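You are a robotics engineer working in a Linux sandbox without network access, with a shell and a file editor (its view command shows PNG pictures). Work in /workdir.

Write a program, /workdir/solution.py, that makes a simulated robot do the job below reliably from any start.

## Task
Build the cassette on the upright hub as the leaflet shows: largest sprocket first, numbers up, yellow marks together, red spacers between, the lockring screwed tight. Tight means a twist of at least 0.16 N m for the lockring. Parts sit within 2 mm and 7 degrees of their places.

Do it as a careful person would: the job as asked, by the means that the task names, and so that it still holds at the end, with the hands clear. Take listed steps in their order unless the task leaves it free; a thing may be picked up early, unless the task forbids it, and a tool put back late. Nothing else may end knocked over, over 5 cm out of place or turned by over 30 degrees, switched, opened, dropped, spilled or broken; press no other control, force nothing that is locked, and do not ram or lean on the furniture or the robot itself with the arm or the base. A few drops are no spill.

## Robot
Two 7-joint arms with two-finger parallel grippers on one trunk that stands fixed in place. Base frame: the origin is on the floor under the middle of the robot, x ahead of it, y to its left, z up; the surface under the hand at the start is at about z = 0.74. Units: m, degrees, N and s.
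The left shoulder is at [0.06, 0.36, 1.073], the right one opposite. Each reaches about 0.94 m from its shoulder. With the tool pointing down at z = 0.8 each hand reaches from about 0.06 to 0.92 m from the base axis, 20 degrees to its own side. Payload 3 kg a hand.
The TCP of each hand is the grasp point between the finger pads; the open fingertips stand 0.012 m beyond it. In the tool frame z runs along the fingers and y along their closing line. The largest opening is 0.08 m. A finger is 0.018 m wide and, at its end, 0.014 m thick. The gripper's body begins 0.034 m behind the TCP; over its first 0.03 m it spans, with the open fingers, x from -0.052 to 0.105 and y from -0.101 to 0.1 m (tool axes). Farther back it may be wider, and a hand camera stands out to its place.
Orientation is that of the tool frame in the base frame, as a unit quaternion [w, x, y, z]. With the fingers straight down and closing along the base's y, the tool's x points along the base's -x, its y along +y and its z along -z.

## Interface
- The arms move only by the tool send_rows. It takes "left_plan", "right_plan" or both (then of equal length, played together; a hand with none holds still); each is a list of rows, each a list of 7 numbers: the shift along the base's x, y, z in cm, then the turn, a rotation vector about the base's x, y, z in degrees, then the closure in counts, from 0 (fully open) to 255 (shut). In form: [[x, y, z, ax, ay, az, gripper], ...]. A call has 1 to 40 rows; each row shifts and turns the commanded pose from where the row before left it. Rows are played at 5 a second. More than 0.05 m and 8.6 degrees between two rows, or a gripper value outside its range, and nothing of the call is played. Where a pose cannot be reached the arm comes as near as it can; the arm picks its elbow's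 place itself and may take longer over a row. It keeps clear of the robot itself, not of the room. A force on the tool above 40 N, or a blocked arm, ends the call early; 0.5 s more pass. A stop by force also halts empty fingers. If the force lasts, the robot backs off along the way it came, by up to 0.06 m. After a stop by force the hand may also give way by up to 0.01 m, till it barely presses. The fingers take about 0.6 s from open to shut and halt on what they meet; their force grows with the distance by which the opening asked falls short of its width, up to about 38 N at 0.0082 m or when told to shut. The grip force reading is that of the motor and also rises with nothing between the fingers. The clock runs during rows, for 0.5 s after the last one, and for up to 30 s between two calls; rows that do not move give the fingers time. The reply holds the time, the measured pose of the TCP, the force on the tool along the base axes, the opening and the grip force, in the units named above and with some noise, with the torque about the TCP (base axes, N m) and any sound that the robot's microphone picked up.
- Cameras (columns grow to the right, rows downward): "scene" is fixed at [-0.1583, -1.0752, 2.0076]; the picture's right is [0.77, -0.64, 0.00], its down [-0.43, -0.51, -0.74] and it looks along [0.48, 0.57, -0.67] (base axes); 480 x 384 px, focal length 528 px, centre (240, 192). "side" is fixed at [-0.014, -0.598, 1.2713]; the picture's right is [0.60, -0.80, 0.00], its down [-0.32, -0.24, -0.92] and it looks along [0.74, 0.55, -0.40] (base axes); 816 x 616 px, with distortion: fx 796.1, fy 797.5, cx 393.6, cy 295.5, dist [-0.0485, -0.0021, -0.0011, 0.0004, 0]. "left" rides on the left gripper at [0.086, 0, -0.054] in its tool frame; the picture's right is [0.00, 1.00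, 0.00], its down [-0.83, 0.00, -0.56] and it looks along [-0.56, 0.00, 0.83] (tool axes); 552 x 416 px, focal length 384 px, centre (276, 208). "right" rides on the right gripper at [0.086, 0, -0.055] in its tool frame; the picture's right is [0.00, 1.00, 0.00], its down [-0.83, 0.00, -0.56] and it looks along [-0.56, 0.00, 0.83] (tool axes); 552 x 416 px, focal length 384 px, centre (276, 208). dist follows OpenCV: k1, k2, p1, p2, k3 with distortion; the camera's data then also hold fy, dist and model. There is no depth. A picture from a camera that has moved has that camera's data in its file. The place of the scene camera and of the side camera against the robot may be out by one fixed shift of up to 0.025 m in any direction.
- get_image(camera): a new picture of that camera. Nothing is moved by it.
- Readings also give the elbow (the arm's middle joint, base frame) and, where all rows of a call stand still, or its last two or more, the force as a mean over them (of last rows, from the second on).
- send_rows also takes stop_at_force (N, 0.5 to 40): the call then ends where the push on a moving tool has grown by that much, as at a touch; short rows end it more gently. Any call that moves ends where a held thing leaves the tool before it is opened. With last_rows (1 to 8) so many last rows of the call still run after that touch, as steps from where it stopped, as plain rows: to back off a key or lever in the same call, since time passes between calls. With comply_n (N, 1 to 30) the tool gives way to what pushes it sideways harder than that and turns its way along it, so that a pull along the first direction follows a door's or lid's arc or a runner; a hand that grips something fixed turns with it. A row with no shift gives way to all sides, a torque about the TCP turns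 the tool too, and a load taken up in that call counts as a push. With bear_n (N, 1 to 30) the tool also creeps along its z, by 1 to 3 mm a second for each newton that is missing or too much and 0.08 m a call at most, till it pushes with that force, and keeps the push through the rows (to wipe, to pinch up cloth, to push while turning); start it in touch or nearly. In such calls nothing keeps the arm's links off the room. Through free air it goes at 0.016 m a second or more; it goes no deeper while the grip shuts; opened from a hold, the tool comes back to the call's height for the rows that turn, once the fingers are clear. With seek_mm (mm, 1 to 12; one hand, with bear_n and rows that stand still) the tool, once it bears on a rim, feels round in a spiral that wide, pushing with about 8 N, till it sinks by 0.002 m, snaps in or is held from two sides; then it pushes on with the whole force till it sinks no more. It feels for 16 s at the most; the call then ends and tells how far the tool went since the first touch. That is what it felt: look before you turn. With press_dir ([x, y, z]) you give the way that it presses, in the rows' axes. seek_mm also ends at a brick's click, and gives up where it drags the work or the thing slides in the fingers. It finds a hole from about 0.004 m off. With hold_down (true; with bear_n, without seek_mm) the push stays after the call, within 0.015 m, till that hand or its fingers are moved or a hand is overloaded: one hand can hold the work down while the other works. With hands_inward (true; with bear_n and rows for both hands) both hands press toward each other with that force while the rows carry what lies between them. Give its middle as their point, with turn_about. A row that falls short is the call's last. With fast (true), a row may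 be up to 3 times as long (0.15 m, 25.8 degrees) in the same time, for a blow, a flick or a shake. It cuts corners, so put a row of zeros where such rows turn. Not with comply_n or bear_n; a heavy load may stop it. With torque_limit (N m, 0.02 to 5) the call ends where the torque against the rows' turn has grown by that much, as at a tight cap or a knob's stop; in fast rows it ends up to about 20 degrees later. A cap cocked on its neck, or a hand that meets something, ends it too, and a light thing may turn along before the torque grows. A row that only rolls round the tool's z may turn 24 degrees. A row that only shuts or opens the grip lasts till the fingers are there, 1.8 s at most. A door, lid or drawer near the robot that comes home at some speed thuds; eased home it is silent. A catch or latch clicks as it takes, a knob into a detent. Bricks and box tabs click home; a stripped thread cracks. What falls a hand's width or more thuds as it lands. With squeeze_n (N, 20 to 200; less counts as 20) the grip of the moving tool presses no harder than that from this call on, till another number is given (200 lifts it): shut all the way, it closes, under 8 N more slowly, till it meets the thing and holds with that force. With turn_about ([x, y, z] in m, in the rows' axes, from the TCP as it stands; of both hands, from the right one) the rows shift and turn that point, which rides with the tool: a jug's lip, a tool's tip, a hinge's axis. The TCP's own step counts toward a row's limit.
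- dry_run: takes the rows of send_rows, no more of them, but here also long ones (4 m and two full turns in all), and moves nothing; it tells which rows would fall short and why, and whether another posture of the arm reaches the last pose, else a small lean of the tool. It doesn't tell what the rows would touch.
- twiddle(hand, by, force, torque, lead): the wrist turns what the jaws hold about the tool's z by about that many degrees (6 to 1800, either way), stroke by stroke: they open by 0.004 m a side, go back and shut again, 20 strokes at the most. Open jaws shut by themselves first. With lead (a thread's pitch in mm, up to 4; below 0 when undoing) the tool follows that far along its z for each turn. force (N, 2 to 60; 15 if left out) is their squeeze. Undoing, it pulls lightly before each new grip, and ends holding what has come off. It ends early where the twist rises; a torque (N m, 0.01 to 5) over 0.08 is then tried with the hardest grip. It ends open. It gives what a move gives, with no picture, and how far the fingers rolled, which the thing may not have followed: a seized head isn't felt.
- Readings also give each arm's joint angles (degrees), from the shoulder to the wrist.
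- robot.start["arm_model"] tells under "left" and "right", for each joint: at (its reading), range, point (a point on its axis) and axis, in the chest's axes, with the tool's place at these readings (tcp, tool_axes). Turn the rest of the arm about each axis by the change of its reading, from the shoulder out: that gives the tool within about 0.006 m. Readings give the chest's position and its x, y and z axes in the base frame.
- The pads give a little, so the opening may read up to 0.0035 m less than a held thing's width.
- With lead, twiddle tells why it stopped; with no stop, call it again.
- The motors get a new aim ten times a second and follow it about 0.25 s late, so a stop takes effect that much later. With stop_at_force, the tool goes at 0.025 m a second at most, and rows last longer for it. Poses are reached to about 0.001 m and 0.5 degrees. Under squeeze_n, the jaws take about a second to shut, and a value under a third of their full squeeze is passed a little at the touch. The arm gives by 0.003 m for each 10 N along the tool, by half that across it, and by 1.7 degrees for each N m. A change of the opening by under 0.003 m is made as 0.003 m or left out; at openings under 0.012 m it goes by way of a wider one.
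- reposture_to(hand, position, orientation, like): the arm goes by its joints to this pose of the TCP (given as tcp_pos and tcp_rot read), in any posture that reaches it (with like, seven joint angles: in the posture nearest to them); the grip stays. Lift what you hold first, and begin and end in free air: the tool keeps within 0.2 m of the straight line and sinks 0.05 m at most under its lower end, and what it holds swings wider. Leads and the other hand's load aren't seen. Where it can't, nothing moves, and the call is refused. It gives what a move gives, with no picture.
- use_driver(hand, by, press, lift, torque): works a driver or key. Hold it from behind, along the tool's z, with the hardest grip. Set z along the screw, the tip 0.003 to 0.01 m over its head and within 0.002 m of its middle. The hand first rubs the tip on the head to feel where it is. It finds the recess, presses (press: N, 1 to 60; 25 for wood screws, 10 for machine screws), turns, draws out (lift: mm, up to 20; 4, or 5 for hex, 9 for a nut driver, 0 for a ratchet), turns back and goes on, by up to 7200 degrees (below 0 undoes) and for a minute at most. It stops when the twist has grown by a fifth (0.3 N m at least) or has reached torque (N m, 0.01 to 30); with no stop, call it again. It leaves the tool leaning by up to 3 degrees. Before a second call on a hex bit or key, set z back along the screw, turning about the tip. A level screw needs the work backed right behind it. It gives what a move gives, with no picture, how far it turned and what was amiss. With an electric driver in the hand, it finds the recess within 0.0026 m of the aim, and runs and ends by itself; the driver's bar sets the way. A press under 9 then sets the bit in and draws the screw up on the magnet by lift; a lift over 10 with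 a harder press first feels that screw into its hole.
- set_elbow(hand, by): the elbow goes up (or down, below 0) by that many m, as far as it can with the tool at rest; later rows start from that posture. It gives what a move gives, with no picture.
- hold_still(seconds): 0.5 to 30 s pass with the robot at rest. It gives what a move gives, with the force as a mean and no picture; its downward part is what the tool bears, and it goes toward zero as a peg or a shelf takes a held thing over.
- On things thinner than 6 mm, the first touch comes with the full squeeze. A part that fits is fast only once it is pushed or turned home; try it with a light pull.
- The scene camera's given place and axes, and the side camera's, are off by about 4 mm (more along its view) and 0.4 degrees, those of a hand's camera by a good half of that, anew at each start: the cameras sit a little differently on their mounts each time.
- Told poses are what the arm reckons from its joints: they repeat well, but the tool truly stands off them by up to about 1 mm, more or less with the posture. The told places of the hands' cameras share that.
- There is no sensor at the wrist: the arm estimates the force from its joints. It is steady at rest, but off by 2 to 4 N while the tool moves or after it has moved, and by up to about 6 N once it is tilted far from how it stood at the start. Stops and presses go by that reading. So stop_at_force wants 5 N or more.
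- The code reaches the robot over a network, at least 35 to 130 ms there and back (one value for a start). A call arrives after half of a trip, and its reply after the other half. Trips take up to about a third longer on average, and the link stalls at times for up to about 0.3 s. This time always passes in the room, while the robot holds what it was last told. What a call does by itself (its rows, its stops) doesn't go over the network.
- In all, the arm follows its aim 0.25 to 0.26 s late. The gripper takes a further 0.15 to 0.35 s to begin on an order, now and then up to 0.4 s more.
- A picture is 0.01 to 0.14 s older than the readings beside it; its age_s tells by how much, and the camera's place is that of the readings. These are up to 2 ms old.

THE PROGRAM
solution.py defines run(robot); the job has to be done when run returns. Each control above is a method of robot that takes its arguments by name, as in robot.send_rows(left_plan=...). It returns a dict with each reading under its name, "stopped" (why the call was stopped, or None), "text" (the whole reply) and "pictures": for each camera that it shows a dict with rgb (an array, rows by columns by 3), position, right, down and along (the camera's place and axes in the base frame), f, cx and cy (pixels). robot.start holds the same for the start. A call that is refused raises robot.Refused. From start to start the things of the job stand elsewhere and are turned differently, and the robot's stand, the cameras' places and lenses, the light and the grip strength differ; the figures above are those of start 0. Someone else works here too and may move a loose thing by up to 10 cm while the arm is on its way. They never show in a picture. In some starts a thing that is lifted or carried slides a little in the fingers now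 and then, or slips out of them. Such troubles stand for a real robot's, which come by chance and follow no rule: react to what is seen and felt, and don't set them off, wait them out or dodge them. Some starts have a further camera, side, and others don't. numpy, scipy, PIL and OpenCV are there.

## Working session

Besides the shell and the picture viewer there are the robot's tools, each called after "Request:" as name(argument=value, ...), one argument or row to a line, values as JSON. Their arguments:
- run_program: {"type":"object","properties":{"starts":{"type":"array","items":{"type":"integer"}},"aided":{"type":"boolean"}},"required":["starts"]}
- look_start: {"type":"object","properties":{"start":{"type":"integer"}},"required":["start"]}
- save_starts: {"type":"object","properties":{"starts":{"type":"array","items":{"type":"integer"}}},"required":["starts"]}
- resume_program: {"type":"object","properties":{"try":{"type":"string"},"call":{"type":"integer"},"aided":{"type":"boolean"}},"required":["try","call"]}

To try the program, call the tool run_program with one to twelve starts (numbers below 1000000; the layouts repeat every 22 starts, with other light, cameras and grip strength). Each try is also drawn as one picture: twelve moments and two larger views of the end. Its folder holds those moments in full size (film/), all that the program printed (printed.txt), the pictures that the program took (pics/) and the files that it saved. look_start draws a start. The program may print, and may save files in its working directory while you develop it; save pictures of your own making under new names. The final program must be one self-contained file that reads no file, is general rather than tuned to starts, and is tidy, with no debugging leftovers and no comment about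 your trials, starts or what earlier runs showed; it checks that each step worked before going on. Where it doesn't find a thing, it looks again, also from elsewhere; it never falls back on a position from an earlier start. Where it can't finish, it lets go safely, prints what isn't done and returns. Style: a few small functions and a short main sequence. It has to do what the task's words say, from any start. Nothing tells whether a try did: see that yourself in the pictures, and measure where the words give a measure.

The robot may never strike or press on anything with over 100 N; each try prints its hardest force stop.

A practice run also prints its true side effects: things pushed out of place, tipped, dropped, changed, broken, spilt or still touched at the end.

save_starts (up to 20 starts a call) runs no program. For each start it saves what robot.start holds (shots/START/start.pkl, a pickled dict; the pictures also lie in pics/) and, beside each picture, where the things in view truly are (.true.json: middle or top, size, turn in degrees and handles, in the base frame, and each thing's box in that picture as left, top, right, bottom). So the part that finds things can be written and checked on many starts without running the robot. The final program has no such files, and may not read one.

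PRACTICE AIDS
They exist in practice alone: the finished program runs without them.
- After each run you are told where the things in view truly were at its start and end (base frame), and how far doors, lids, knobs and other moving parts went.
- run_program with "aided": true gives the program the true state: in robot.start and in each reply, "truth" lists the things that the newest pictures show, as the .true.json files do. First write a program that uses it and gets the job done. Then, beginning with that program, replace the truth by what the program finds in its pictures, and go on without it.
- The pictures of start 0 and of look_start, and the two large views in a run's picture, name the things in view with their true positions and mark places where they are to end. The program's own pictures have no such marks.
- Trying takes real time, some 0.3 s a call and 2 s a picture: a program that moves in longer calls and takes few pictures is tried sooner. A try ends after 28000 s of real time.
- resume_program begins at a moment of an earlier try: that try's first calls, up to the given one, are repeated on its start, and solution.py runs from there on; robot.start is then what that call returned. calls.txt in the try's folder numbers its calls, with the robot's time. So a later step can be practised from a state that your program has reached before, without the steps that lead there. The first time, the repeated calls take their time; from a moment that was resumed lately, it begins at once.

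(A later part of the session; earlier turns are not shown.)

```bash
cd /workdir && cat src/c_hand.py src/d_find.py
```

```text
# ---------------------------------------------------------------- hands

CAMERA_AT, CAMERA_LOOKS = np.array([0.086, 0, -0.054]), np.array([-0.5614, 0, 0.8275])
TRAVEL_HEIGHT, CARRY_HEIGHT = 0.97, 0.82
HUB_HULL = np.vstack([circle(radius) - UP * depth for radius, depth in ((0.027, 0), (0.059, 0.037), (0.03, 0.1), (0.03, 0.14))])


def downward(side, lean):
    """Fingers down, the camera toward the azimuth `side`, the fingers leaning that way by `lean`."""
    return frame(heading(side - 90), sin(lean) * heading(side) - cos(lean) * UP)


def at_least(pose, height):
    return pose + UP * max(0, height - pose.at[2])


def in_body(tool, points):
    """Which of the points the palm or the camera meets as the tool comes along its z to this pose."""
    x, y, z = tool.inv().place(points).T
    return (z < -0.032) & ((np.abs(x) < 0.035) & (np.abs(y) < 0.101) | (x > -0.052) & (x < 0.105) & (np.abs(y) < 0.028))


def in_fingers(tool, points, opening):
    x, y, z = tool.inv().place(points).T
    return (z < FINGERTIP) & (np.abs(x) < 0.011) & (np.abs(np.abs(y) - opening / 2 - 0.005) < 0.012)


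class Hand:
    """One arm with its gripper and camera.

    `hub` is the axle's end as this arm has measured it, and `aim` the pose that the next rows count
    from. While a part is held, `way_back` leads to where it was picked up, and an opening under
    `least_width` means that it has slipped out.
    """

    def __init__(self, robot, side):
        self.robot, self.side, self.outward = robot, side, 1 if side == 'left' else -1
        self.reading, self.opening, self.mount, self.hub = robot.start, WIDE_OPEN, np.zeros(6), None
        self.aim, self.way_back, self.least_width, self.tried = self.pose, [], 0, []
        self.shoulder = np.array([0.06, 0.36 * self.outward, 1.073])
        self.home, self.home_joints = Pose([0.58, 0.36 * self.outward, 1.05], downward(45 * self.outward, 0)), None

    @property
    def pose(self):
        turned = Rotation.from_quat(np.roll(self.reading[f'{self.side}_tcp_rot'], -1))
        return Pose(self.reading[f'{self.side}_tcp_pos'], turned)

    @property
    def width(self):
        return self.reading[f'{self.side}_gripper_width']

    def stances(self, *sides_and_leans):
        """Downward orientations, the camera's side counted outward from straight ahead."""
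        return [downward(side * self.outward, lean) for side, lean in sides_and_leans]

    def edgewise(self, direction, pitch):
        """Fingers toward the azimuth `direction` and down by `pitch`, one over the other, camera outward."""
        ahead = heading(direction)
        return frame(self.outward * (sin(pitch) * ahead + cos(pitch) * UP), cos(pitch) * ahead - sin(pitch) * UP)

    def rows(self, poses, step, swing):
        closure, rows, last = 255 * (1 - self.opening / WIDE_OPEN), [], self.aim
        for pose in poses:
            shift, twist = pose.at - last.at, (pose.rot * last.rot.inv()).as_rotvec(degrees=True)
            count = int(max(np.linalg.norm(shift) / step, np.linalg.norm(twist) / swing)) + 1
            rows += [np.r_[shift * 100 / count, twist / count, closure].tolist()] * count
            last = pose
        return rows

    def send(self, rows, **options):
        """Plays the rows; tells whether they ran to their end."""
        for first in range(0, len(rows), 40):
            self.reading = self.robot.send_rows(**{f'{self.side}_plan': rows[first:first + 40]}, **options)
            log_call(self, options)
            if self.reading['stopped'] or 'short' in self.reading['text']:
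                return False
        return True

    def move(self, *poses, step=0.04, **options):
        """Goes through the poses in straight lines; tells whether it came to the last."""
        whole = self.send(self.rows([*poses, poses[-1]], step, 8), **options)
        log_miss(self, poses[-1], whole)
        self.aim = poses[-1] if whole and 'stop_at_force' in options else self.pose
        if self.way_back and self.width < self.least_width:
            print(f'A part has slipped from the {self.side} hand')
            log('SLIP', self.pose)
            self.release(self.least_width + 0.008, 0)       # lest the jaws close on what lies below
            return False
        return whole and np.linalg.norm(self.pose.at - poses[-1].at) < 0.005

    def go(self, *poses, **options):
        if not self.move(*poses, **options):
            raise Setback(self.reading['stopped'] or f'the {self.side} hand did not finish its move')

    def touch(self, lowest):
        """Sinks gently toward the pose, till something bears the tool."""
        self.move(lowest, step=0.002, stop_at_force=8)

    def seek(self, reach):
        """Presses what is held down and feels round for the fit, then pushes it home."""
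        self.send(self.rows([self.aim] * 5, 1, 8), bear_n=8, seek_mm=reach, press_dir=[0, 0, -1])
        self.aim = self.pose

    def grip(self, opening, **options):
        self.opening = float(np.clip(opening, 0, WIDE_OPEN))
        self.send(self.rows([self.aim] * 7, 1, 8), **options)

    def twiddle(self, **options):
        """Turns what lies between the jaws; gives the reason if it stopped early."""
        self.reading = self.robot.twiddle(hand=self.side, **options)
        self.aim, self.opening = self.pose, self.width
        return self.reading['stopped'] or ''

    def reaches(self, first, *others):
        """Whether the arm can go through these poses with a little length to spare."""
        poses = [first] + [pose + 0.012 * heading(azimuth(pose.at - self.shoulder)) for pose in others]
        return 'short' not in self.robot.dry_run(**{f'{self.side}_plan': self.rows(poses, 4, 360)})['text']

    def lean_out(self, pose, about):
        """The pose, leant about a point by as little as brings it within reach, or None."""
        tools = (pose.turned(heading(azimuth(about - self.shoulder) - 90), lean, about) for lean in range(0, 25, 8))
        return next((tool for tool in tools if self.can_roll(tool) and self.reaches(*self.route(tool))), None)

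    def clears_hub(self, tool):
        """Whether a roomy box round the gripper's body, at this pose, is clear of the hub with a whole cassette on it."""
        if self.hub is None:
            return True
        x, y, z = tool.inv().place(self.hub.at + HUB_HULL).T
        return not np.any((z < -0.025) & (x > -0.061) & (x < 0.114) & (np.abs(y) < 0.11))

    def can_see(self, tool, target):
        """Whether, at this pose, the fingers are clear of the cassette and the camera sees past it to the target."""
        if self.hub is None:
            return True
        ray = np.linspace(target, tool.place(CAMERA_AT), 40)
        hidden = (apart(ray, self.hub.at) < 0.075) & (np.abs(ray[:, 2] - self.hub.at[2] + FIRST_SEAT) < 0.01)
        return not hidden.any() and (apart(tool.at, self.hub.at) > 0.11 or tool.at[2] > self.hub.at[2] + 0.018)

    def roll(self, pose):
        """The camera's side, counted outward from the arm's direction, within the wrist's range."""
        return (self.outward * (azimuth(pose.x) - azimuth(pose.at - self.shoulder)) + 45) % 360 - 45

    def can_roll(self, pose):
        return -18 < self.roll(pose) < 288

    def route(self, goal, start=None):
        """The way to the goal over the top of everything on the table, rolling the way that the wrist can."""
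        first, last = at_least(start or self.aim, TRAVEL_HEIGHT), at_least(goal, TRAVEL_HEIGHT)
        swing = self.outward * (self.roll(last) - self.roll(first))
        halfway = Pose((first.at + last.at) / 2, first.rot * turn(UP, -swing / 2))
        return (first, halfway, last, goal) if abs(swing) > 130 else (first, last, goal)

    def approach(self, goal):
        """Like route, but straight if the hand is close by already."""
        step = self.aim.inv() @ goal
        return (goal,) if step.rot.magnitude() < 1 and apart(self.aim.at, goal.at) < 0.12 else self.route(goal)

    def carry(self, goal, girth):
        """Takes what is held, within `girth` of the TCP, to the goal, no higher than the posts and the hub demand."""
        start, hull, poses = self.aim, self.hub.at + HUB_HULL, []
        swing = self.outward * (self.roll(goal) - self.roll(start))
        rest = (goal.rot * (turn(UP, swing) * start.rot).inv()).as_rotvec()
        for share in np.linspace(0, 1, int(max(apart(goal.at, start.at) / 0.035, abs(swing) / 20)) + 2):
            at = start.at + share * (goal.at - start.at)
            lowest = np.max(hull[apart(hull, at) < girth + 0.025, 2], initial=0) + 0.024
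            pose = Pose([*at[:2], max(lowest, CARRY_HEIGHT)], Rotation.from_rotvec(share * rest) * turn(UP, share * swing) * start.rot)
            while not self.clears_hub(pose):
                pose += UP * 0.01
            poses.append(pose)
        heights = maximum_filter1d([pose.at[2] for pose in poses], 3)
        self.go(*map(at_least, poses, heights), goal)

    def look(self):
        return View(self.robot.get_image(camera=self.side)['pictures'][self.side], self.mount, self.hub)

    def look_at(self, target, distance, orientations):
        """A picture with the target in its middle, from the first orientation that is free and in reach."""
        for rot in orientations:
            goal = Pose(target - rot.apply(distance * CAMERA_LOOKS + CAMERA_AT), rot)
            free = self.clears_hub(goal) and self.can_see(goal, target)
            if free and self.reaches(*self.route(goal)) and self.move(*self.route(goal)):
                return self.look()
        return None

    def beside_hub(self, rot):
        """A pose with room for the arm to change its posture."""
        return Pose([self.hub.at[0] - 0.01, self.hub.at[1] + 0.17 * self.outward, 0.99], rot)

    def reposture(self, goal, joints):
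        """Goes to the pose by the joints; tells whether it came there."""
        with suppress(self.robot.Refused):
            self.reading = self.robot.reposture_to(hand=self.side, position=goal.at.tolist(), like=joints,
                                                   orientation=np.roll(goal.rot.as_quat(), 1).tolist())
        self.aim = self.pose
        return np.linalg.norm(self.pose.at - goal.at) < 0.01

    def withdraw(self, goal):
        """Follows the route to the goal; it lets go of what holds it back, and draws in where too stretched to rise."""
        for _ in range(4):
            if self.move(*self.route(goal)):
                return
            if self.reading['stopped'] and self.width > self.opening + 0.01:
                self.release(self.width + 0.008, 0)
            self.move(self.aim + 0.012 * (UP + heading(azimuth(self.shoulder - self.aim.at))))

    def park(self):
        """Goes home and takes up the posture that the arm first had there."""
        if self.aim.z[2] > -0.3:
            self.withdraw(self.beside_hub(self.edgewise(0, 0)))
            self.reposture(self.beside_hub(self.edgewise(0, PINCH_PITCH)), self.home_joints)
        if self.aim.z[2] < -0.3:
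            self.withdraw(self.home)
        joints = self.reading[f'{self.side}_joint angles']
        self.home_joints = self.home_joints or joints
        if np.abs(np.subtract(joints, self.home_joints)).max() > 20:
            self.reposture(self.home, self.home_joints)

    def times_tried(self, tool):
        return sum((tool.inv() @ other).rot.magnitude() < 0.5 and apart(tool.at, other.at) < 0.03 for other in self.tried)

    def shut(self):
        """Closes the jaws gently, then with their full force."""
        self.grip(0, squeeze_n=20)
        self.grip(0, squeeze_n=200)

    def lift(self, shift):
        self.way_back, self.least_width = [self.aim], self.width - 0.005
        self.go(self.aim + shift / 3, self.aim + shift, step=0.005)

    def release(self, opening, retreat):
        """Opens the fingers and draws them back."""
        self.grip(opening)
        self.way_back = []
        self.move(self.aim - self.aim.z * retreat, step=0.005)

    def clear_away(self):
        """Takes whatever is still in the fingers back to where it came from, and goes home."""
        self.park()
        if way_back := self.way_back:
            self.move(*self.route(way_back[0] + UP * 0.03))
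            self.move(*way_back, step=0.003, stop_at_force=10)
            self.release(self.width + 0.012, 0.04)
            self.park()


# ---------------------------------------------------------------- finding things

TABLE, MAT, POST = 0.74, 0.75, 0.774        # heights that the searches begin from
HUB_HEIGHT = 0.162
SURVEY_REACH = 0.27
COLLAR = 0.005                              # length of the lockring's thread


def spot(view, part, at):
    """All the places near `at` where the picture shows such a part lying level, with their quality."""
    for floor in (TABLE + COLLAR,) if part is LOCKRING else (POST, MAT):
        plane = Pose([at[0], at[1], floor + part.thickness])
        for _, guess in matches(view, part, plane, SURVEY_REACH, 6 if part is SPACER else 2):
            pose, quality = refine(view, part, guess, 0.001 if part is LOCKRING else 0.005, 4)
            if quality > (0.8 if part in SPROCKETS else 0.65) and pose.tilt < 8:
                yield quality, part, pose


def is_raised(pose):
    """Whether a part lies level with room for the fingertips under it, as on a post."""
    return pose.tilt < 7 and pose.at[2] > (MAT + POST) / 2


def is_plausible(pose):
    return pose.tilt < 75 and TABLE - 0.008 < pose.at[2] < POST + 0.03 and 0.53 < pose.at[0] < 0.98


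def spot_fallen(views, part, known):
    """Places apart from the known ones where the part may lie leaning, dull or half hidden, likeliest first."""
    hints = [(score, view, guess) for view, at in views
             for score, guess in matches(view, part, Pose([*at[:2], (MAT + POST) / 2]), SURVEY_REACH, 10 if part is SPACER else 5, 65)
             if is_plausible(guess) and is_new(part, guess, known)]
    fits = [measure(view, part, slants(guess.at), reach=0.03, play=0.01, lean=8)
            for _, view, guess in sorted(hints, key=lambda hint: -hint[0])[:12]]
    return [pose for _, pose in distinct((quality, part, pose) for pose, quality in fits if quality > 0.45 and is_plausible(pose))]


def is_new(part, pose, found):
    return all(apart(pose.at, other.at) > 0.025 for kind, other in found if kind.shade == part.shade)


def distinct(sightings):
    """The best of the sightings at each place, best first."""
    found = []
    for quality, part, pose in sorted(sightings, key=lambda sighting: -sighting[0]):
        if is_new(part, pose, found):
            found.append((part, pose))
    return found


def inspect(hand, part, pose):
    """Measures a part from close by: its pose, and whether it lies the right way up."""
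    from_mark = [hand.edgewise(tipping_direction(pose), pitch) for pitch in (90, 80, 70, 60) if part.is_wide]
    from_above = [downward(azimuth(pose.at - hand.shoulder), lean) for lean in (34, 22)]
    unmarked, twins = None, ()
    for distance, stances in ((0.17, from_mark + from_above), (0.28, from_above + hand.stances((30, 0), (60, 0))),
                              (0.28, hand.stances((180, 0), (140, 0), (100, 0))), (0.28, hand.stances((260, 0), (220, 0), (90, -10)))):
        view = hand.look_at(pose.at, distance, stances)
        if not view:
            continue
        if twins:
            log('twins', *[f'{sp(p)} {q:.2f}' for p, q in (refine(view, part, twin, 0.003, 0.01) for twin in twins)])
            return best_fit(refine(view, part, twin, 0.003, 0.01) for twin in twins)[0], True
        flat, aslant = (measure(view, part, planes, reach=0.035, play=0.006) for planes in ([Pose(pose.at)], slants(pose.at)))
        seen, quality = flat if flat[1] > aslant[1] - 0.05 else aslant
        log('inspect', part.name, seen, quality, part.yellowness(view, seen, [0]) if part in SPROCKETS else '')
        if quality > 0.6 and is_plausible(seen):
            if part not in SPROCKETS and seen.tilt > 7:     # a leaning ring looks the same in two poses
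                twins = seen, seen.turned((seen.at - view.at) / np.linalg.norm(seen.at - view.at), 180)
            elif part not in SPROCKETS or part.yellowness(view, seen, [0])[0] > 15:
                return seen, True
            unmarked = seen if quality > 0.75 else unmarked
    if not unmarked:
        raise Setback(f'{part.name} is not where it was')
    return unmarked, False


def tipping_direction(pose):
    """From the mark across the sprocket, as far as an arm can push that way and a finger gets under the rim."""
    direction, lean = np.clip(azimuth(-pose.x), -50, 50), azimuth(pose.z)
    return direction if pose.tilt < 15 else lean + np.clip(wrap(direction - lean), -100, 100)


def along_row(pose, loose):
    """A spacer's pose, with x along the row in which it lies."""
    gaps = [other.at - pose.at for part, other in loose if part is SPACER and other is not pose]
    return pose.turned(pose.z, azimuth(min(gaps, key=np.linalg.norm)) - azimuth(pose.x)) if gaps else pose


def calibrate(hand, sprocket, pose):
    """Finds how the camera sits on the hand from pictures of one sprocket taken all round."""
    sightings = []
    for side, lean, distance in ((0, -10, 0.16), (0, 28, 0.14), (45, 10, 0.13), (90, -10, 0.14), (90, 25, 0.16),
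                                 (135, 10, 0.2), (175, 25, 0.14), (175, -10, 0.16), (90, 8, 0.22)):
        view = hand.look_at(pose.at, distance, hand.stances((side, lean)))
        seen, quality = measure(view, sprocket, [pose]) if view else (None, 0)
        if quality > 0.7:
            points, normals, offsets = find_edges(view, sprocket, seen, 1.5)
            good = np.abs(offsets) < 1
            sightings.append((view, seen.inv().place(points[good]), normals[good],
                              np.sum(view.project(points[good]) * normals[good], 1) + offsets[good]))

    def misfit(unknowns):
        plate = Pose(pose.at + unknowns[6:9], turn(UP, azimuth(pose.x) + np.degrees(unknowns[9])))
        for view, *_ in sightings:
            view.set_mount(unknowns[:6])
        return np.concatenate([np.sum(view.project(plate.place(points)) * normals, 1) + unknowns[10] - edges
                               for view, points, normals, edges in sightings])

    if len(sightings) < 7:
        return False
    fit = least_squares(misfit, np.zeros(11), loss='soft_l1', f_scale=0.3, x_scale=[1e-3] * 3 + [1e-2] * 3 + [1e-3] * 3 + [1e-2, 1])
    log('calibrate', hand.side, len(sightings), fit.x[:3] * 1000, np.degrees(fit.x[3:6]), np.percentile(np.abs(fit.fun), [50, 95]), (pose.at + fit.x[6:9]) * 1000)
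    if np.percentile(np.abs(fit.fun), 95) > 2:
        return False
    hand.mount = fit.x[:6]
    return True


def blue_plate(view, at):
    """The middle of the hub's blue stand, if the picture shows all of it."""
    points = Pose([at[0], at[1], TABLE + 0.006]).place(mm_grid(0.25))
    blue = view.sample('blue', points) * view.shows(points)
    mask = cv2.morphologyEx(np.uint8(blue > 0.65 * np.percentile(blue, 99.7)), cv2.MORPH_OPEN, np.ones((5, 5)))
    if not mask.any():
        return None
    (column, row), sides, _ = cv2.minAreaRect(cv2.findNonZero(mask))
    return points[round(row), round(column)] if np.allclose(sorted(sides), (80, 110), atol=15) else None


def crossing(views, points):
    """Where the lines of sight from the cameras to the points meet."""
    rays = [(point - view.at) / np.linalg.norm(point - view.at) for view, point in zip(views, points)]
    across = [np.eye(3) - np.outer(ray, ray) for ray in rays]
    return np.linalg.solve(sum(across), sum(matrix @ view.at for matrix, view in zip(across, views)))


def groove_azimuth(view, top):
    """The direction of the hub's yellow groove, from the yellow on its rim."""
    angles = np.arange(0, 360, 0.25)
    rim = top - UP * AXLE_RISE + heading(angles)[:, None] * np.linspace(0.015, 0.0158, 3)[:, None]
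    yellow = view.sample('yellow', rim).mean(1)
    log('groove', azimuth(heading(angles[yellow > yellow.max() / 2]).mean(0)), (yellow > yellow.max() / 2).sum() / 4, yellow.max())
    return azimuth(heading(angles[yellow > yellow.max() / 2]).mean(0))


def locate_hub(hand):
    """Measures the axle's end, with x toward the yellow groove, slantwise from several sides."""
    views, ends, guess = [], [], hand.hub.at
    for stances in ([(0, 5), (0, 12)], [(0, 58)], [(70, 0), (50, 10), (30, 10)], [(130, -8), (160, -8)], [(-20, 8), (-10, 15)]):
        view = hand.look_at(guess, 0.16, hand.stances(*stances))
        end, quality = measure(view, AXLE, [Pose(guess)], reach=0.025, play=0.001, lean=0.01) if view else (None, 0)
        log('axle', end and end.at * 1000, quality)
        if quality > 0.7:
            views.append(view)
            ends.append(end.at)
            guess = end.at
    if len(views) < 3:
        raise Setback('the end of the hub was not made out')
    grooves = [groove_azimuth(view, end) for view, end in zip(views, ends)]
    hand.hub = Pose(crossing(views, ends), turn(UP, grooves[0] + np.median(wrap(np.array(grooves) - grooves[0]))))
    log('hub', hand.hub)


class Bench:
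    """The two hands, where the loose parts were last seen, and what is on the hub."""

    def __init__(self, robot):
        self.hands = [Hand(robot, 'left'), Hand(robot, 'right')]
        self.loose, self.posts, self.stack, self.to_fit = [], [], [], list(ORDER)

    def other(self, hand):
        return self.hands[hand is self.hands[0]]

    @property
    def nearest(self):
        """The hand that has the shorter way to the hub."""
        return min(self.hands, key=lambda hand: np.linalg.norm(hand.hub.at - hand.shoulder))

    def clear_away(self):
        for hand in sorted(self.hands, key=lambda hand: bool(hand.way_back)):
            hand.clear_away()

    def hand_at(self, pose):
        return self.hands[int(pose.at[1] < 0)]

    def turn_to(self, hand):
        """The hand, once the other one is out of its way."""
        if apart(self.other(hand).aim.at, self.other(hand).home.at) > 0.02:
            self.other(hand).park()
        return hand

    def note_post(self, part, pose, play):
        """Remembers the post on which a part lies level, unless it is known as that of another."""
        others = [(kind, at) for kind, at in self.posts if kind is not part or apart(at, pose.at) > 0.03]
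        if pose.tilt < 5 and abs(pose.at[2] - part.thickness - POST) < play and all(apart(at, pose.at) > 0.03 for _, at in others):
            self.posts = [(part, pose.at)] + others

    def post_of(self, sprocket):
        return min(self.posts, key=lambda post: post[0] is not sprocket)[1]

    def on_post(self, pose, play=0.018):
        return any(apart(pose.at, post) < (play if pose.tilt < 8 else 0.03) for _, post in self.posts)

    def survey(self):
        """Looks over the whole table, each hand over its own half, for the parts that are still to be fitted."""
        views = []
        for hand in self.hands:
            for x, y in (0.8, 0.3), (0.66, 0.36), (0.66, 0.18), (0.72, 0.0):
                at = np.array([x, y * hand.outward, POST])
                views.append((hand.look_at(at, 0.34, hand.stances((0, 12), (0, 22), (0, 32))), at))
            hand.park()
        views = [(view, at) for view, at in views if view]
        found = distinct(each for view, at in views for part in {*self.to_fit, LOCKRING} for each in spot(view, part, at))
        self.loose = []
        for part, pose in found:
            if self.missing()[part]:
                self.loose.append((part, along_row(pose, found) if part is SPACER else pose))
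        return views

    def missing(self):
        return Counter(self.to_fit + [LOCKRING]) - Counter(part for part, _ in self.loose)

    def search(self):
        """A survey, and a close look at whatever may be one of the parts that it misses."""
        views = self.survey()
        log('survey missing', [part.name for part in self.missing()], [f'{p.name} {sp(q)}' for p, q in self.loose if not self.on_post(q)])
        for part in self.missing():
            for pose in spot_fallen(views, part, self.loose):
                if self.missing()[part]:
                    log(' suspect', part.name, pose)
                    with suppress(Setback):
                        seen, _ = inspect(self.hand_at(pose), part, pose)
                        if is_new(part, seen, self.loose):
                            self.loose.append((part, seen))
                    self.hand_at(pose).park()

    def prepare(self):
        """Finds the parts, the cameras' mounts and the hub."""
        for hand in self.hands:
            hand.park()
        stands = [stand for view, at in self.survey() if (stand := blue_plate(view, at)) is not None]
        if not stands:
            raise Setback('the hub was not found')
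        for hand in self.hands:
            hand.hub = Pose(np.r_[stands[0][:2], TABLE + HUB_HEIGHT])
            handy = hand.hub.at + [-0.08, 0.28 * hand.outward, 0]
            targets = sorted((item for item in self.loose if item[0] in SPROCKETS[:7]), key=lambda item: np.linalg.norm(item[1].at - handy))
            if not any(calibrate(hand, *target) for target in targets[:3]):
                raise Setback(f'the {hand.side} camera could not be measured')
            locate_hub(hand)
            hand.park()
        self.search()
        for part, pose in self.loose:
            self.note_post(part, pose, 0.012)
```

```bash
cd /workdir && cat src/e_pick.py
```

```text
# ---------------------------------------------------------------- taking parts

PINCH_DEPTH = 0.014
POST_WIDTH = 0.0388     # with a smaller opening the jaws bear on a spacer's post too


def tip_over(hand, sprocket, pose):
    """Pushes the marked side up and over with one finger, till the far side rests on the mat."""
    ahead, opening = heading(tipping_direction(pose)), 0.055 if pose.tilt < 8 else 0.075
    rim = pose.at - pose.z * sprocket.thickness - (ahead - pose.z * (ahead @ pose.z)) * sprocket.radius
    touch = hand.lean_out(Pose(rim, hand.edgewise(azimuth(ahead), 72)) @ Pose([0, hand.outward * opening / 2, -0.001]), rim)
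    if not touch:
        raise Setback(f'{sprocket.name} is out of reach')
    hand.opening = opening
    behind = touch - ahead * 0.004
    hand.go(*hand.approach(behind + UP * 0.04), behind + UP * 0.016)
    hand.touch(behind)
    behind = hand.aim
    for forward, up in (0.005, 0), (0.007, 0.006), (0.012, 0.01), (0.016, 0.012), (0.008, 0.02):
        hand.move(behind + ahead * forward + UP * up, step=0.002)
    hand.go(behind + ahead * 0.008 + UP * 0.06)


def swing_up(hand, sprocket, pose):
    """How the fingers follow a leaning sprocket's high rim as it swings up on its foot into line with them.

    Gives the tool's poses, the opening that the first needs, and the sprocket's pose in the hand at the last.
    """
    ahead = heading(azimuth(pose.z))
    uphill = sin(pose.tilt) * UP - cos(pose.tilt) * ahead
    foot, hinge = pose.at - pose.z * sprocket.thickness - uphill * sprocket.radius, np.cross(UP, ahead)
    angles, path = np.linspace(PINCH_PITCH - pose.tilt, 0, 5), []
    gaps = (PINCH_DEPTH * sin(angles) + sprocket.thickness) / cos(angles)
    for angle, gap in zip(angles[0] - angles, gaps):
        rim = Pose(foot + turn(hinge, angle).apply(2 * sprocket.radius * uphill), hand.edgewise(azimuth(ahead), PINCH_PITCH))
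        path.append(rim @ Pose([0, hand.outward * gap / 2, PINCH_DEPTH - FINGERTIP]))
    return path, gaps[0] + 0.008, path[-1].inv() @ pose.turned(hinge, angles[0], foot)


def pinch(hand, sprocket, pose):
    """Takes a leaning sprocket by its faces; gives its pose in the hand."""
    path, hand.opening, hold = swing_up(hand, sprocket, pose)
    above = path[0] - path[0].z * 0.05
    hand.go(*hand.approach(above), path[0] - path[0].z * 0.02)
    hand.move(path[0], step=0.004)
    hand.grip(0, squeeze_n=20)
    hand.way_back, hand.least_width = path[::-1], 0.0005
    hand.move(*path[1:], step=0.003)
    hand.go(path[-1] + UP * 0.03, step=0.01, squeeze_n=200)
    log('  width', hand.width)
    if hand.width > 0.004:
        raise Setback(f'{sprocket.name} did not come with the hand')
    return hold


def level(pose):
    return Pose(pose.at, turn(UP, azimuth(pose.x)))


def grips(part, lean):
    """The sides, counted from the part's x, from which it lies well in the jaws, and the depth of the fingertips."""
    if isinstance(part, Sprocket):
        return np.r_[126:247:20, -54:67:20], 0.0035
    return np.arange(0, 360, 45), 0.0047 + 0.00015 * lean


def plan_grip(bench, hand, part, pose, most_lean):
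    """A grip across the part, leaning as little as it can, that suits both its place and the hub."""
    away, mark = azimuth(hand.hub.at - hand.shoulder), azimuth(hand.hub.x)
    for lean in range(0, most_lean + 1, 3):
        sides, depth = grips(part, lean)
        for side in sorted(sides, key=lambda side: abs(wrap(side + mark - away - 20 * hand.outward))):
            slant = lean * np.sign(cos(side + mark - away))
            grip = Pose(-UP * part.thickness / 2, downward(side, slant)) @ Pose(UP * (depth - part.thickness / 2 - FINGERTIP))
            pick, place = level(pose) @ grip, hand.hub @ grip
            free = is_raised(pose) or not (hand.times_tried(pick) or in_fingers(pick, obstacles(bench), 2 * part.radius + 0.016).any())
            if free and hand.can_roll(pick) and hand.clears_hub(pick) and hand.reaches(*hand.route(pick), *hand.route(place - UP * 0.03, pick)):
                log('grip', part.name, 'side', round(wrap(side + mark)), 'lean', slant)
                return grip
    return None


def straddle(hand, goal, width, tilt=0):
    """Lowers the open jaws round a part; with little room, one finger first finds its side."""
    if abs(hand.opening - width) > 0.004:
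        hand.go(goal + UP * 0.012, step=0.02)
    else:
        finger, aside = goal.place([0, hand.opening / 2, FINGERTIP]), goal.y * (0.002 + 0.004 * sin(tilt))
        aslant = goal.turned(goal.x, 5 + min(tilt / 4, 8), finger)
        hand.go(aslant + aside + UP * (0.012 + 0.02 * sin(tilt)), step=0.02)
        hand.touch(aslant + aside)
        goal, higher = goal - goal.y * 0.0012, hand.aim.at[2] - aslant.at[2]
        hand.move(hand.aim - aside - goal.y * 0.0012, step=0.001)
        hand.move(goal + UP * higher, step=0.002)
    hand.touch(goal)
    log('  miss', (hand.pose.at - goal.at) * 1000)
    if hand.pose.at[2] > goal.at[2] + 0.007:
        hand.tried.append(goal)
        raise Setback('something is in the way of the fingers')


def take_across(hand, part, pose, grip):
    """Picks a part up by its rim, turning a little each time that the jaws meet its post; gives its pose in the hand."""
    wide = hand.opening = min(2 * part.radius + 0.016, WIDE_OPEN)
    hand.go(*hand.route(level(pose) @ grip + UP * 0.05))
    pose, quality = measure(hand.look(), part, [pose], reach=0.02, play=0.0003 if part is LOCKRING else 0.003)
    log('take', part.name, pose, quality)
    if quality < 0.4 or pose.tilt > 8:
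        raise Setback(f'{part.name} is not where it was')
    for twist in (0, 22, -11, 11) if part is SPACER else (0,):
        pose = level(pose).turned(UP, twist)
        straddle(hand, pose @ grip, 2 * part.radius)
        hold = hand.pose.inv() @ pose
        hand.shut()
        log('  gripped', hand.width)
        if hand.width > (POST_WIDTH if part is SPACER else 2 * part.radius - 0.005):
            hand.lift(UP * 0.03)
            return hold - [0, hold.at[1], 0]
        hand.grip(wide)
    raise Setback(f'{part.name} is not between the fingers')


# ---------------------------------------------------------------- parts that have fallen

PEG_TOP, POST_RADIUS = 0.78, 0.019
SPLINE_TIPS = 0.0138    # radius at which a flat finger meets the wall of a sprocket's bore


def obstacles(bench):
    """Points on the posts, the loose parts and the hub's rim."""
    posts = [[*at[:2], PEG_TOP] + circle(radius) for _, at in bench.posts for radius in (0.008, POST_RADIUS)]
    return np.vstack([bench.nearest.hub.at + circle(SPLINE_RADIUS)] + posts + [pose.place(circle(part.radius)) for part, pose in bench.loose])


def grip_width(part):
    return part.radius - SPLINE_TIPS if part.is_wide else 2 * part.radius


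def fallen_grips(part, pose):
    """Tool poses that close along a level diameter: across the part or, if it is wide, on one wall."""
    offset, lines = 0, heading(azimuth(pose.z) + np.arange(0, 360, 22.5))
    depth = 0.0035 + 0.007 * sin(pose.tilt) * (part in SPROCKETS)       # the outermost tooth may lie downhill
    if part.is_wide:
        offset, lines = (SPLINE_TIPS + part.radius) / 2, pose.rot.apply(heading(90 + np.arange(part.teeth) * 360 / part.teeth))
    for line in azimuth(lines.T):
        if abs(heading(line) @ pose.z) * grip_width(part) > 0.004:
            continue
        middle = pose.at - pose.z * part.thickness / 2 + heading(line) * offset
        for side in line - 90, line + 90:
            for lean in range(-40, 41, 8):
                low_corner = np.sign(lean) * max(0, 0.009 - part.thickness / 2 / max(sin(abs(lean)), 1e-3))
                tool = Pose(middle - UP * depth, downward(side, lean)) @ Pose([low_corner, 0, -FINGERTIP])
                if -tool.z @ pose.z > cos(45 if part.is_wide else 60):
                    yield tool


def reach_for(bench, hand, part, pose, goal):
    """Brings the fingers to a fallen part, by a grip that is free and suits the part's goal too."""
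    points, is_thin_and_flat = obstacles(bench), pose.tilt < 4 and part is not LOCKRING and hand.opening > 0

    def drawback(tool):
        there = goal @ pose.inv() @ tool
        hits = 5 * (in_fingers(tool, points, hand.opening) | in_body(tool, points)).sum() + 200 * (not hand.clears_hub(there))
        stretch = 200 * apart(there.at, hand.shoulder) + 15 * (not hand.can_roll(there))
        lean = 3 * (180 - tool.tilt) * is_thin_and_flat + 40 * tool.z @ (UP + pose.z * part.is_wide)
        return hits + stretch + lean + 20 * hand.times_tried(tool)

    for tool in sorted(fallen_grips(part, pose), key=drawback):
        way_in = *hand.route(tool + tool.z * min(0.15, TRAVEL_HEIGHT - tool.at[2]) / tool.z[2]), tool - tool.z * 0.03
        if hand.can_roll(tool) and hand.clears_hub(tool) and hand.reaches(*way_in, tool):
            log('fallen grip', tool, 'hits', in_fingers(tool, points, hand.opening).sum(), in_body(tool, points).sum())
            hand.tried.append(tool)
            hand.go(*way_in[:-1])
            hand.go(way_in[-1], step=0.01, stop_at_force=15)
            return straddle(hand, tool, grip_width(part), pose.tilt)
    raise Setback(f'{part.name} is out of reach')


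def take_fallen(bench, hand, part, pose, goal):
    """Picks a part up however it lies and takes it clear of the cassette; gives its pose in the hand."""
    width = grip_width(part)
    hand.opening = min(width + (0.007 if part.is_wide else 0.012), WIDE_OPEN)
    reach_for(bench, hand, part, pose, goal)
    hold = hand.pose.inv() @ pose
    hand.shut()
    log('  gripped', hand.width, width)
    on_post = part is SPACER and bench.on_post(pose) and hand.width < POST_WIDTH
    if on_post or abs(hand.width - width) > (0.009 if part.is_wide else 0.005):
        hand.release(width + 0.012, 0.06)
        raise Setback(f'{part.name} is not between the fingers')
    hand.lift(-hand.aim.z * 0.06)
    if is_plausible(pose):
        lacking = 0.1 + part.radius - apart((hand.aim @ hold).at, hand.hub.at)
        hand.go(hand.aim + heading(azimuth(pose.at - hand.hub.at)) * max(0, lacking))
    return hold


def drag_out(bench, hand, part, pose):
    """Draws a flat part a stretch round the hub's stand and toward the robot, by its bore; gives its new pose."""
    ahead, aside, _ = pose.at - hand.hub.at
    way = np.array([0, np.sign(aside), 0]) if ahead > 0 and abs(aside) < 0.07 else heading(180)
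    length = 0.09 - abs(aside) if way[1] else min(0.07, ahead + np.sqrt(0.15 ** 2 - aside ** 2))
    hand.opening = 0
    reach_for(bench, hand, part, pose, pose + way * length)
    start = hand.aim
    hand.move(start + way * length, step=0.004, stop_at_force=10)
    pose += hand.aim.at - start.at - way * 0.01
    hand.move(hand.aim - hand.aim.z * 0.15)
    return pose


def set_down(hand, tool, girth):
    """Lowers what is held till it is borne, and lets it go."""
    hand.carry(tool + UP * 0.02, girth)
    hand.touch(tool - UP * 0.006)
    log('  set down', (hand.pose.at - tool.at) * 1000)
    hand.release(hand.width + 0.012, 0.05)


def bare_place(bench, part, taken):
    """The place for the part on the table in front of the hub that is farthest from the taken points."""
    x, y, _ = bench.nearest.hub.at
    rows, half = ((0.155,), 0.06) if part.is_wide else ((0.125, 0.155), 0.085 - part.radius)
    places = np.array([[x - ahead, y + aside, TABLE + part.thickness] for ahead in rows for aside in np.linspace(-half, half, 7)])
    return max(places, key=lambda at: apart(at, taken).min())


def lay_flat(bench, hand, part, pose):
    """Moves a fallen narrow part to the bare table; gives its new pose."""
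    place = bare_place(bench, part, np.vstack([obstacles(bench), pose.place(circle(0.01))]))
    hold = take_fallen(bench, hand, part, pose, pose)
    tool = Pose(place, downward(180 * hand.outward, 0))
    set_down(hand, tool - tool.rot.apply(hold.at) + UP * part.radius * sin((tool @ hold).tilt), part.radius)
    return Pose(place, level(tool @ hold).rot)


def return_to_post(bench, hand, sprocket, pose):
    """Sets a fallen wide sprocket on its post, so far off centre that it tips away from its mark; gives its new pose."""
    post = bench.post_of(sprocket)
    goal = Pose([post[0], post[1], PEG_TOP + sprocket.thickness], turn(UP, 180))
    hold = take_fallen(bench, hand, sprocket, pose, goal)
    for twist in sorted(range(-180, 180, 30), key=abs):
        place = goal.turned(UP, twist) + heading(np.clip(twist, -30, 30)) * 0.009
        tool = hand.lean_out(place @ hold.inv(), place.at)
        if tool:
            log('  to post, twist', twist, tool)
            set_down(hand, tool, 1.7 * sprocket.radius)
            return place
    raise Setback(f'the post of {sprocket.name} is out of reach')


def lay_down(bench, hand, sprocket, hold, face_up):
    """Lays a pinched sprocket on the bare table, its numbers up; gives its new pose."""
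    place, fingers = bare_place(bench, sprocket, obstacles(bench)), hand.edgewise(0, PINCH_PITCH)
    middle = place + sprocket.radius * (heading(0) - fingers.apply(UP))
    tool = Pose(middle - fingers.apply(hold.at), fingers)
    hand.go(*hand.route(tool + UP * 0.06))
    if not face_up:
        hand.go(tool.turned(tool.z, -90 * hand.outward) + UP * 0.06)
        tool = tool.turned(tool.z, 180)
    hand.go(tool + UP * 0.06, tool + UP * 0.02, step=0.02)
    hand.touch(tool - UP * 0.001)
    hand.release(0.03, 0.05)
    return Pose(place, level(tool @ hold).rot)


def can_pinch(bench, hand, sprocket, pose):
    """Whether the sprocket leans so that the hand gets at its high rim."""
    (tool, *rest), opening, _ = swing_up(hand, sprocket, pose)
    free = bench.on_post(pose) or not in_fingers(tool, obstacles(bench), opening - 0.004).any()
    return pose.tilt > 15 and abs(azimuth(pose.z)) < 85 and free and hand.can_roll(tool) and hand.clears_hub(tool) and hand.reaches(*hand.route(tool), *rest)


def take_wide(bench, hand, sprocket, pose):
    """Picks up a sprocket that is too wide for the jaws by its faces, at its mark; gives its pose in the hand."""
    for _ in range(12):
        pose, face_up = inspect(hand, sprocket, pose)
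        bench.note_post(sprocket, pose, 0.0035)
        if can_pinch(bench, hand, sprocket, pose):
            hold = pinch(hand, sprocket, pose)
            log('  mark off', azimuth(hold.inv().at), face_up)
            if face_up and abs(azimuth(hold.inv().at)) < 20:
                return hold
            pose = lay_down(bench, hand, sprocket, hold, face_up)
        elif bench.on_post(pose):
            tip_over(hand, sprocket, pose)
        else:
            pose = return_to_post(bench, hand, sprocket, pose)
    raise Setback(f'{sprocket.name} cannot be taken by its mark')


def take_narrow(bench, part, pose):
    """Picks a part up across its diameter; gives the hand that has it, and its pose in that hand."""
    for _ in range(8):
        hand = bench.turn_to(bench.hand_at(pose))
        undisturbed = pose.tilt < 7 and (part is LOCKRING or part is SPACER and bench.on_post(pose, 0.006))
        if is_plausible(pose) and not undisturbed:
            pose, face_up = inspect(hand, part, pose)
            if not face_up:
                raise Setback(f'{part.name} lies upside down')
        if not isinstance(part, Sprocket):
            pose = pose.turned(pose.z, 45 * round(wrap(azimuth(hand.hub.x) - azimuth(pose.x)) / 45))
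        lies_level = pose.tilt < 7 and is_plausible(pose)
        if lies_level:
            taker, most_lean = (hand, 21) if is_raised(pose) else (bench.turn_to(bench.nearest), 3)
            if grip := plan_grip(bench, taker, part, pose, most_lean):
                return taker, take_across(taker, part, pose, grip)
        under_hub = lies_level and apart(pose.at, hand.hub.at) < 0.125 and part is not LOCKRING
        pose = (drag_out if under_hub else lay_flat)(bench, bench.turn_to(hand), part, pose)
    raise Setback(f'{part.name} does not come to lie where it can be taken')
```

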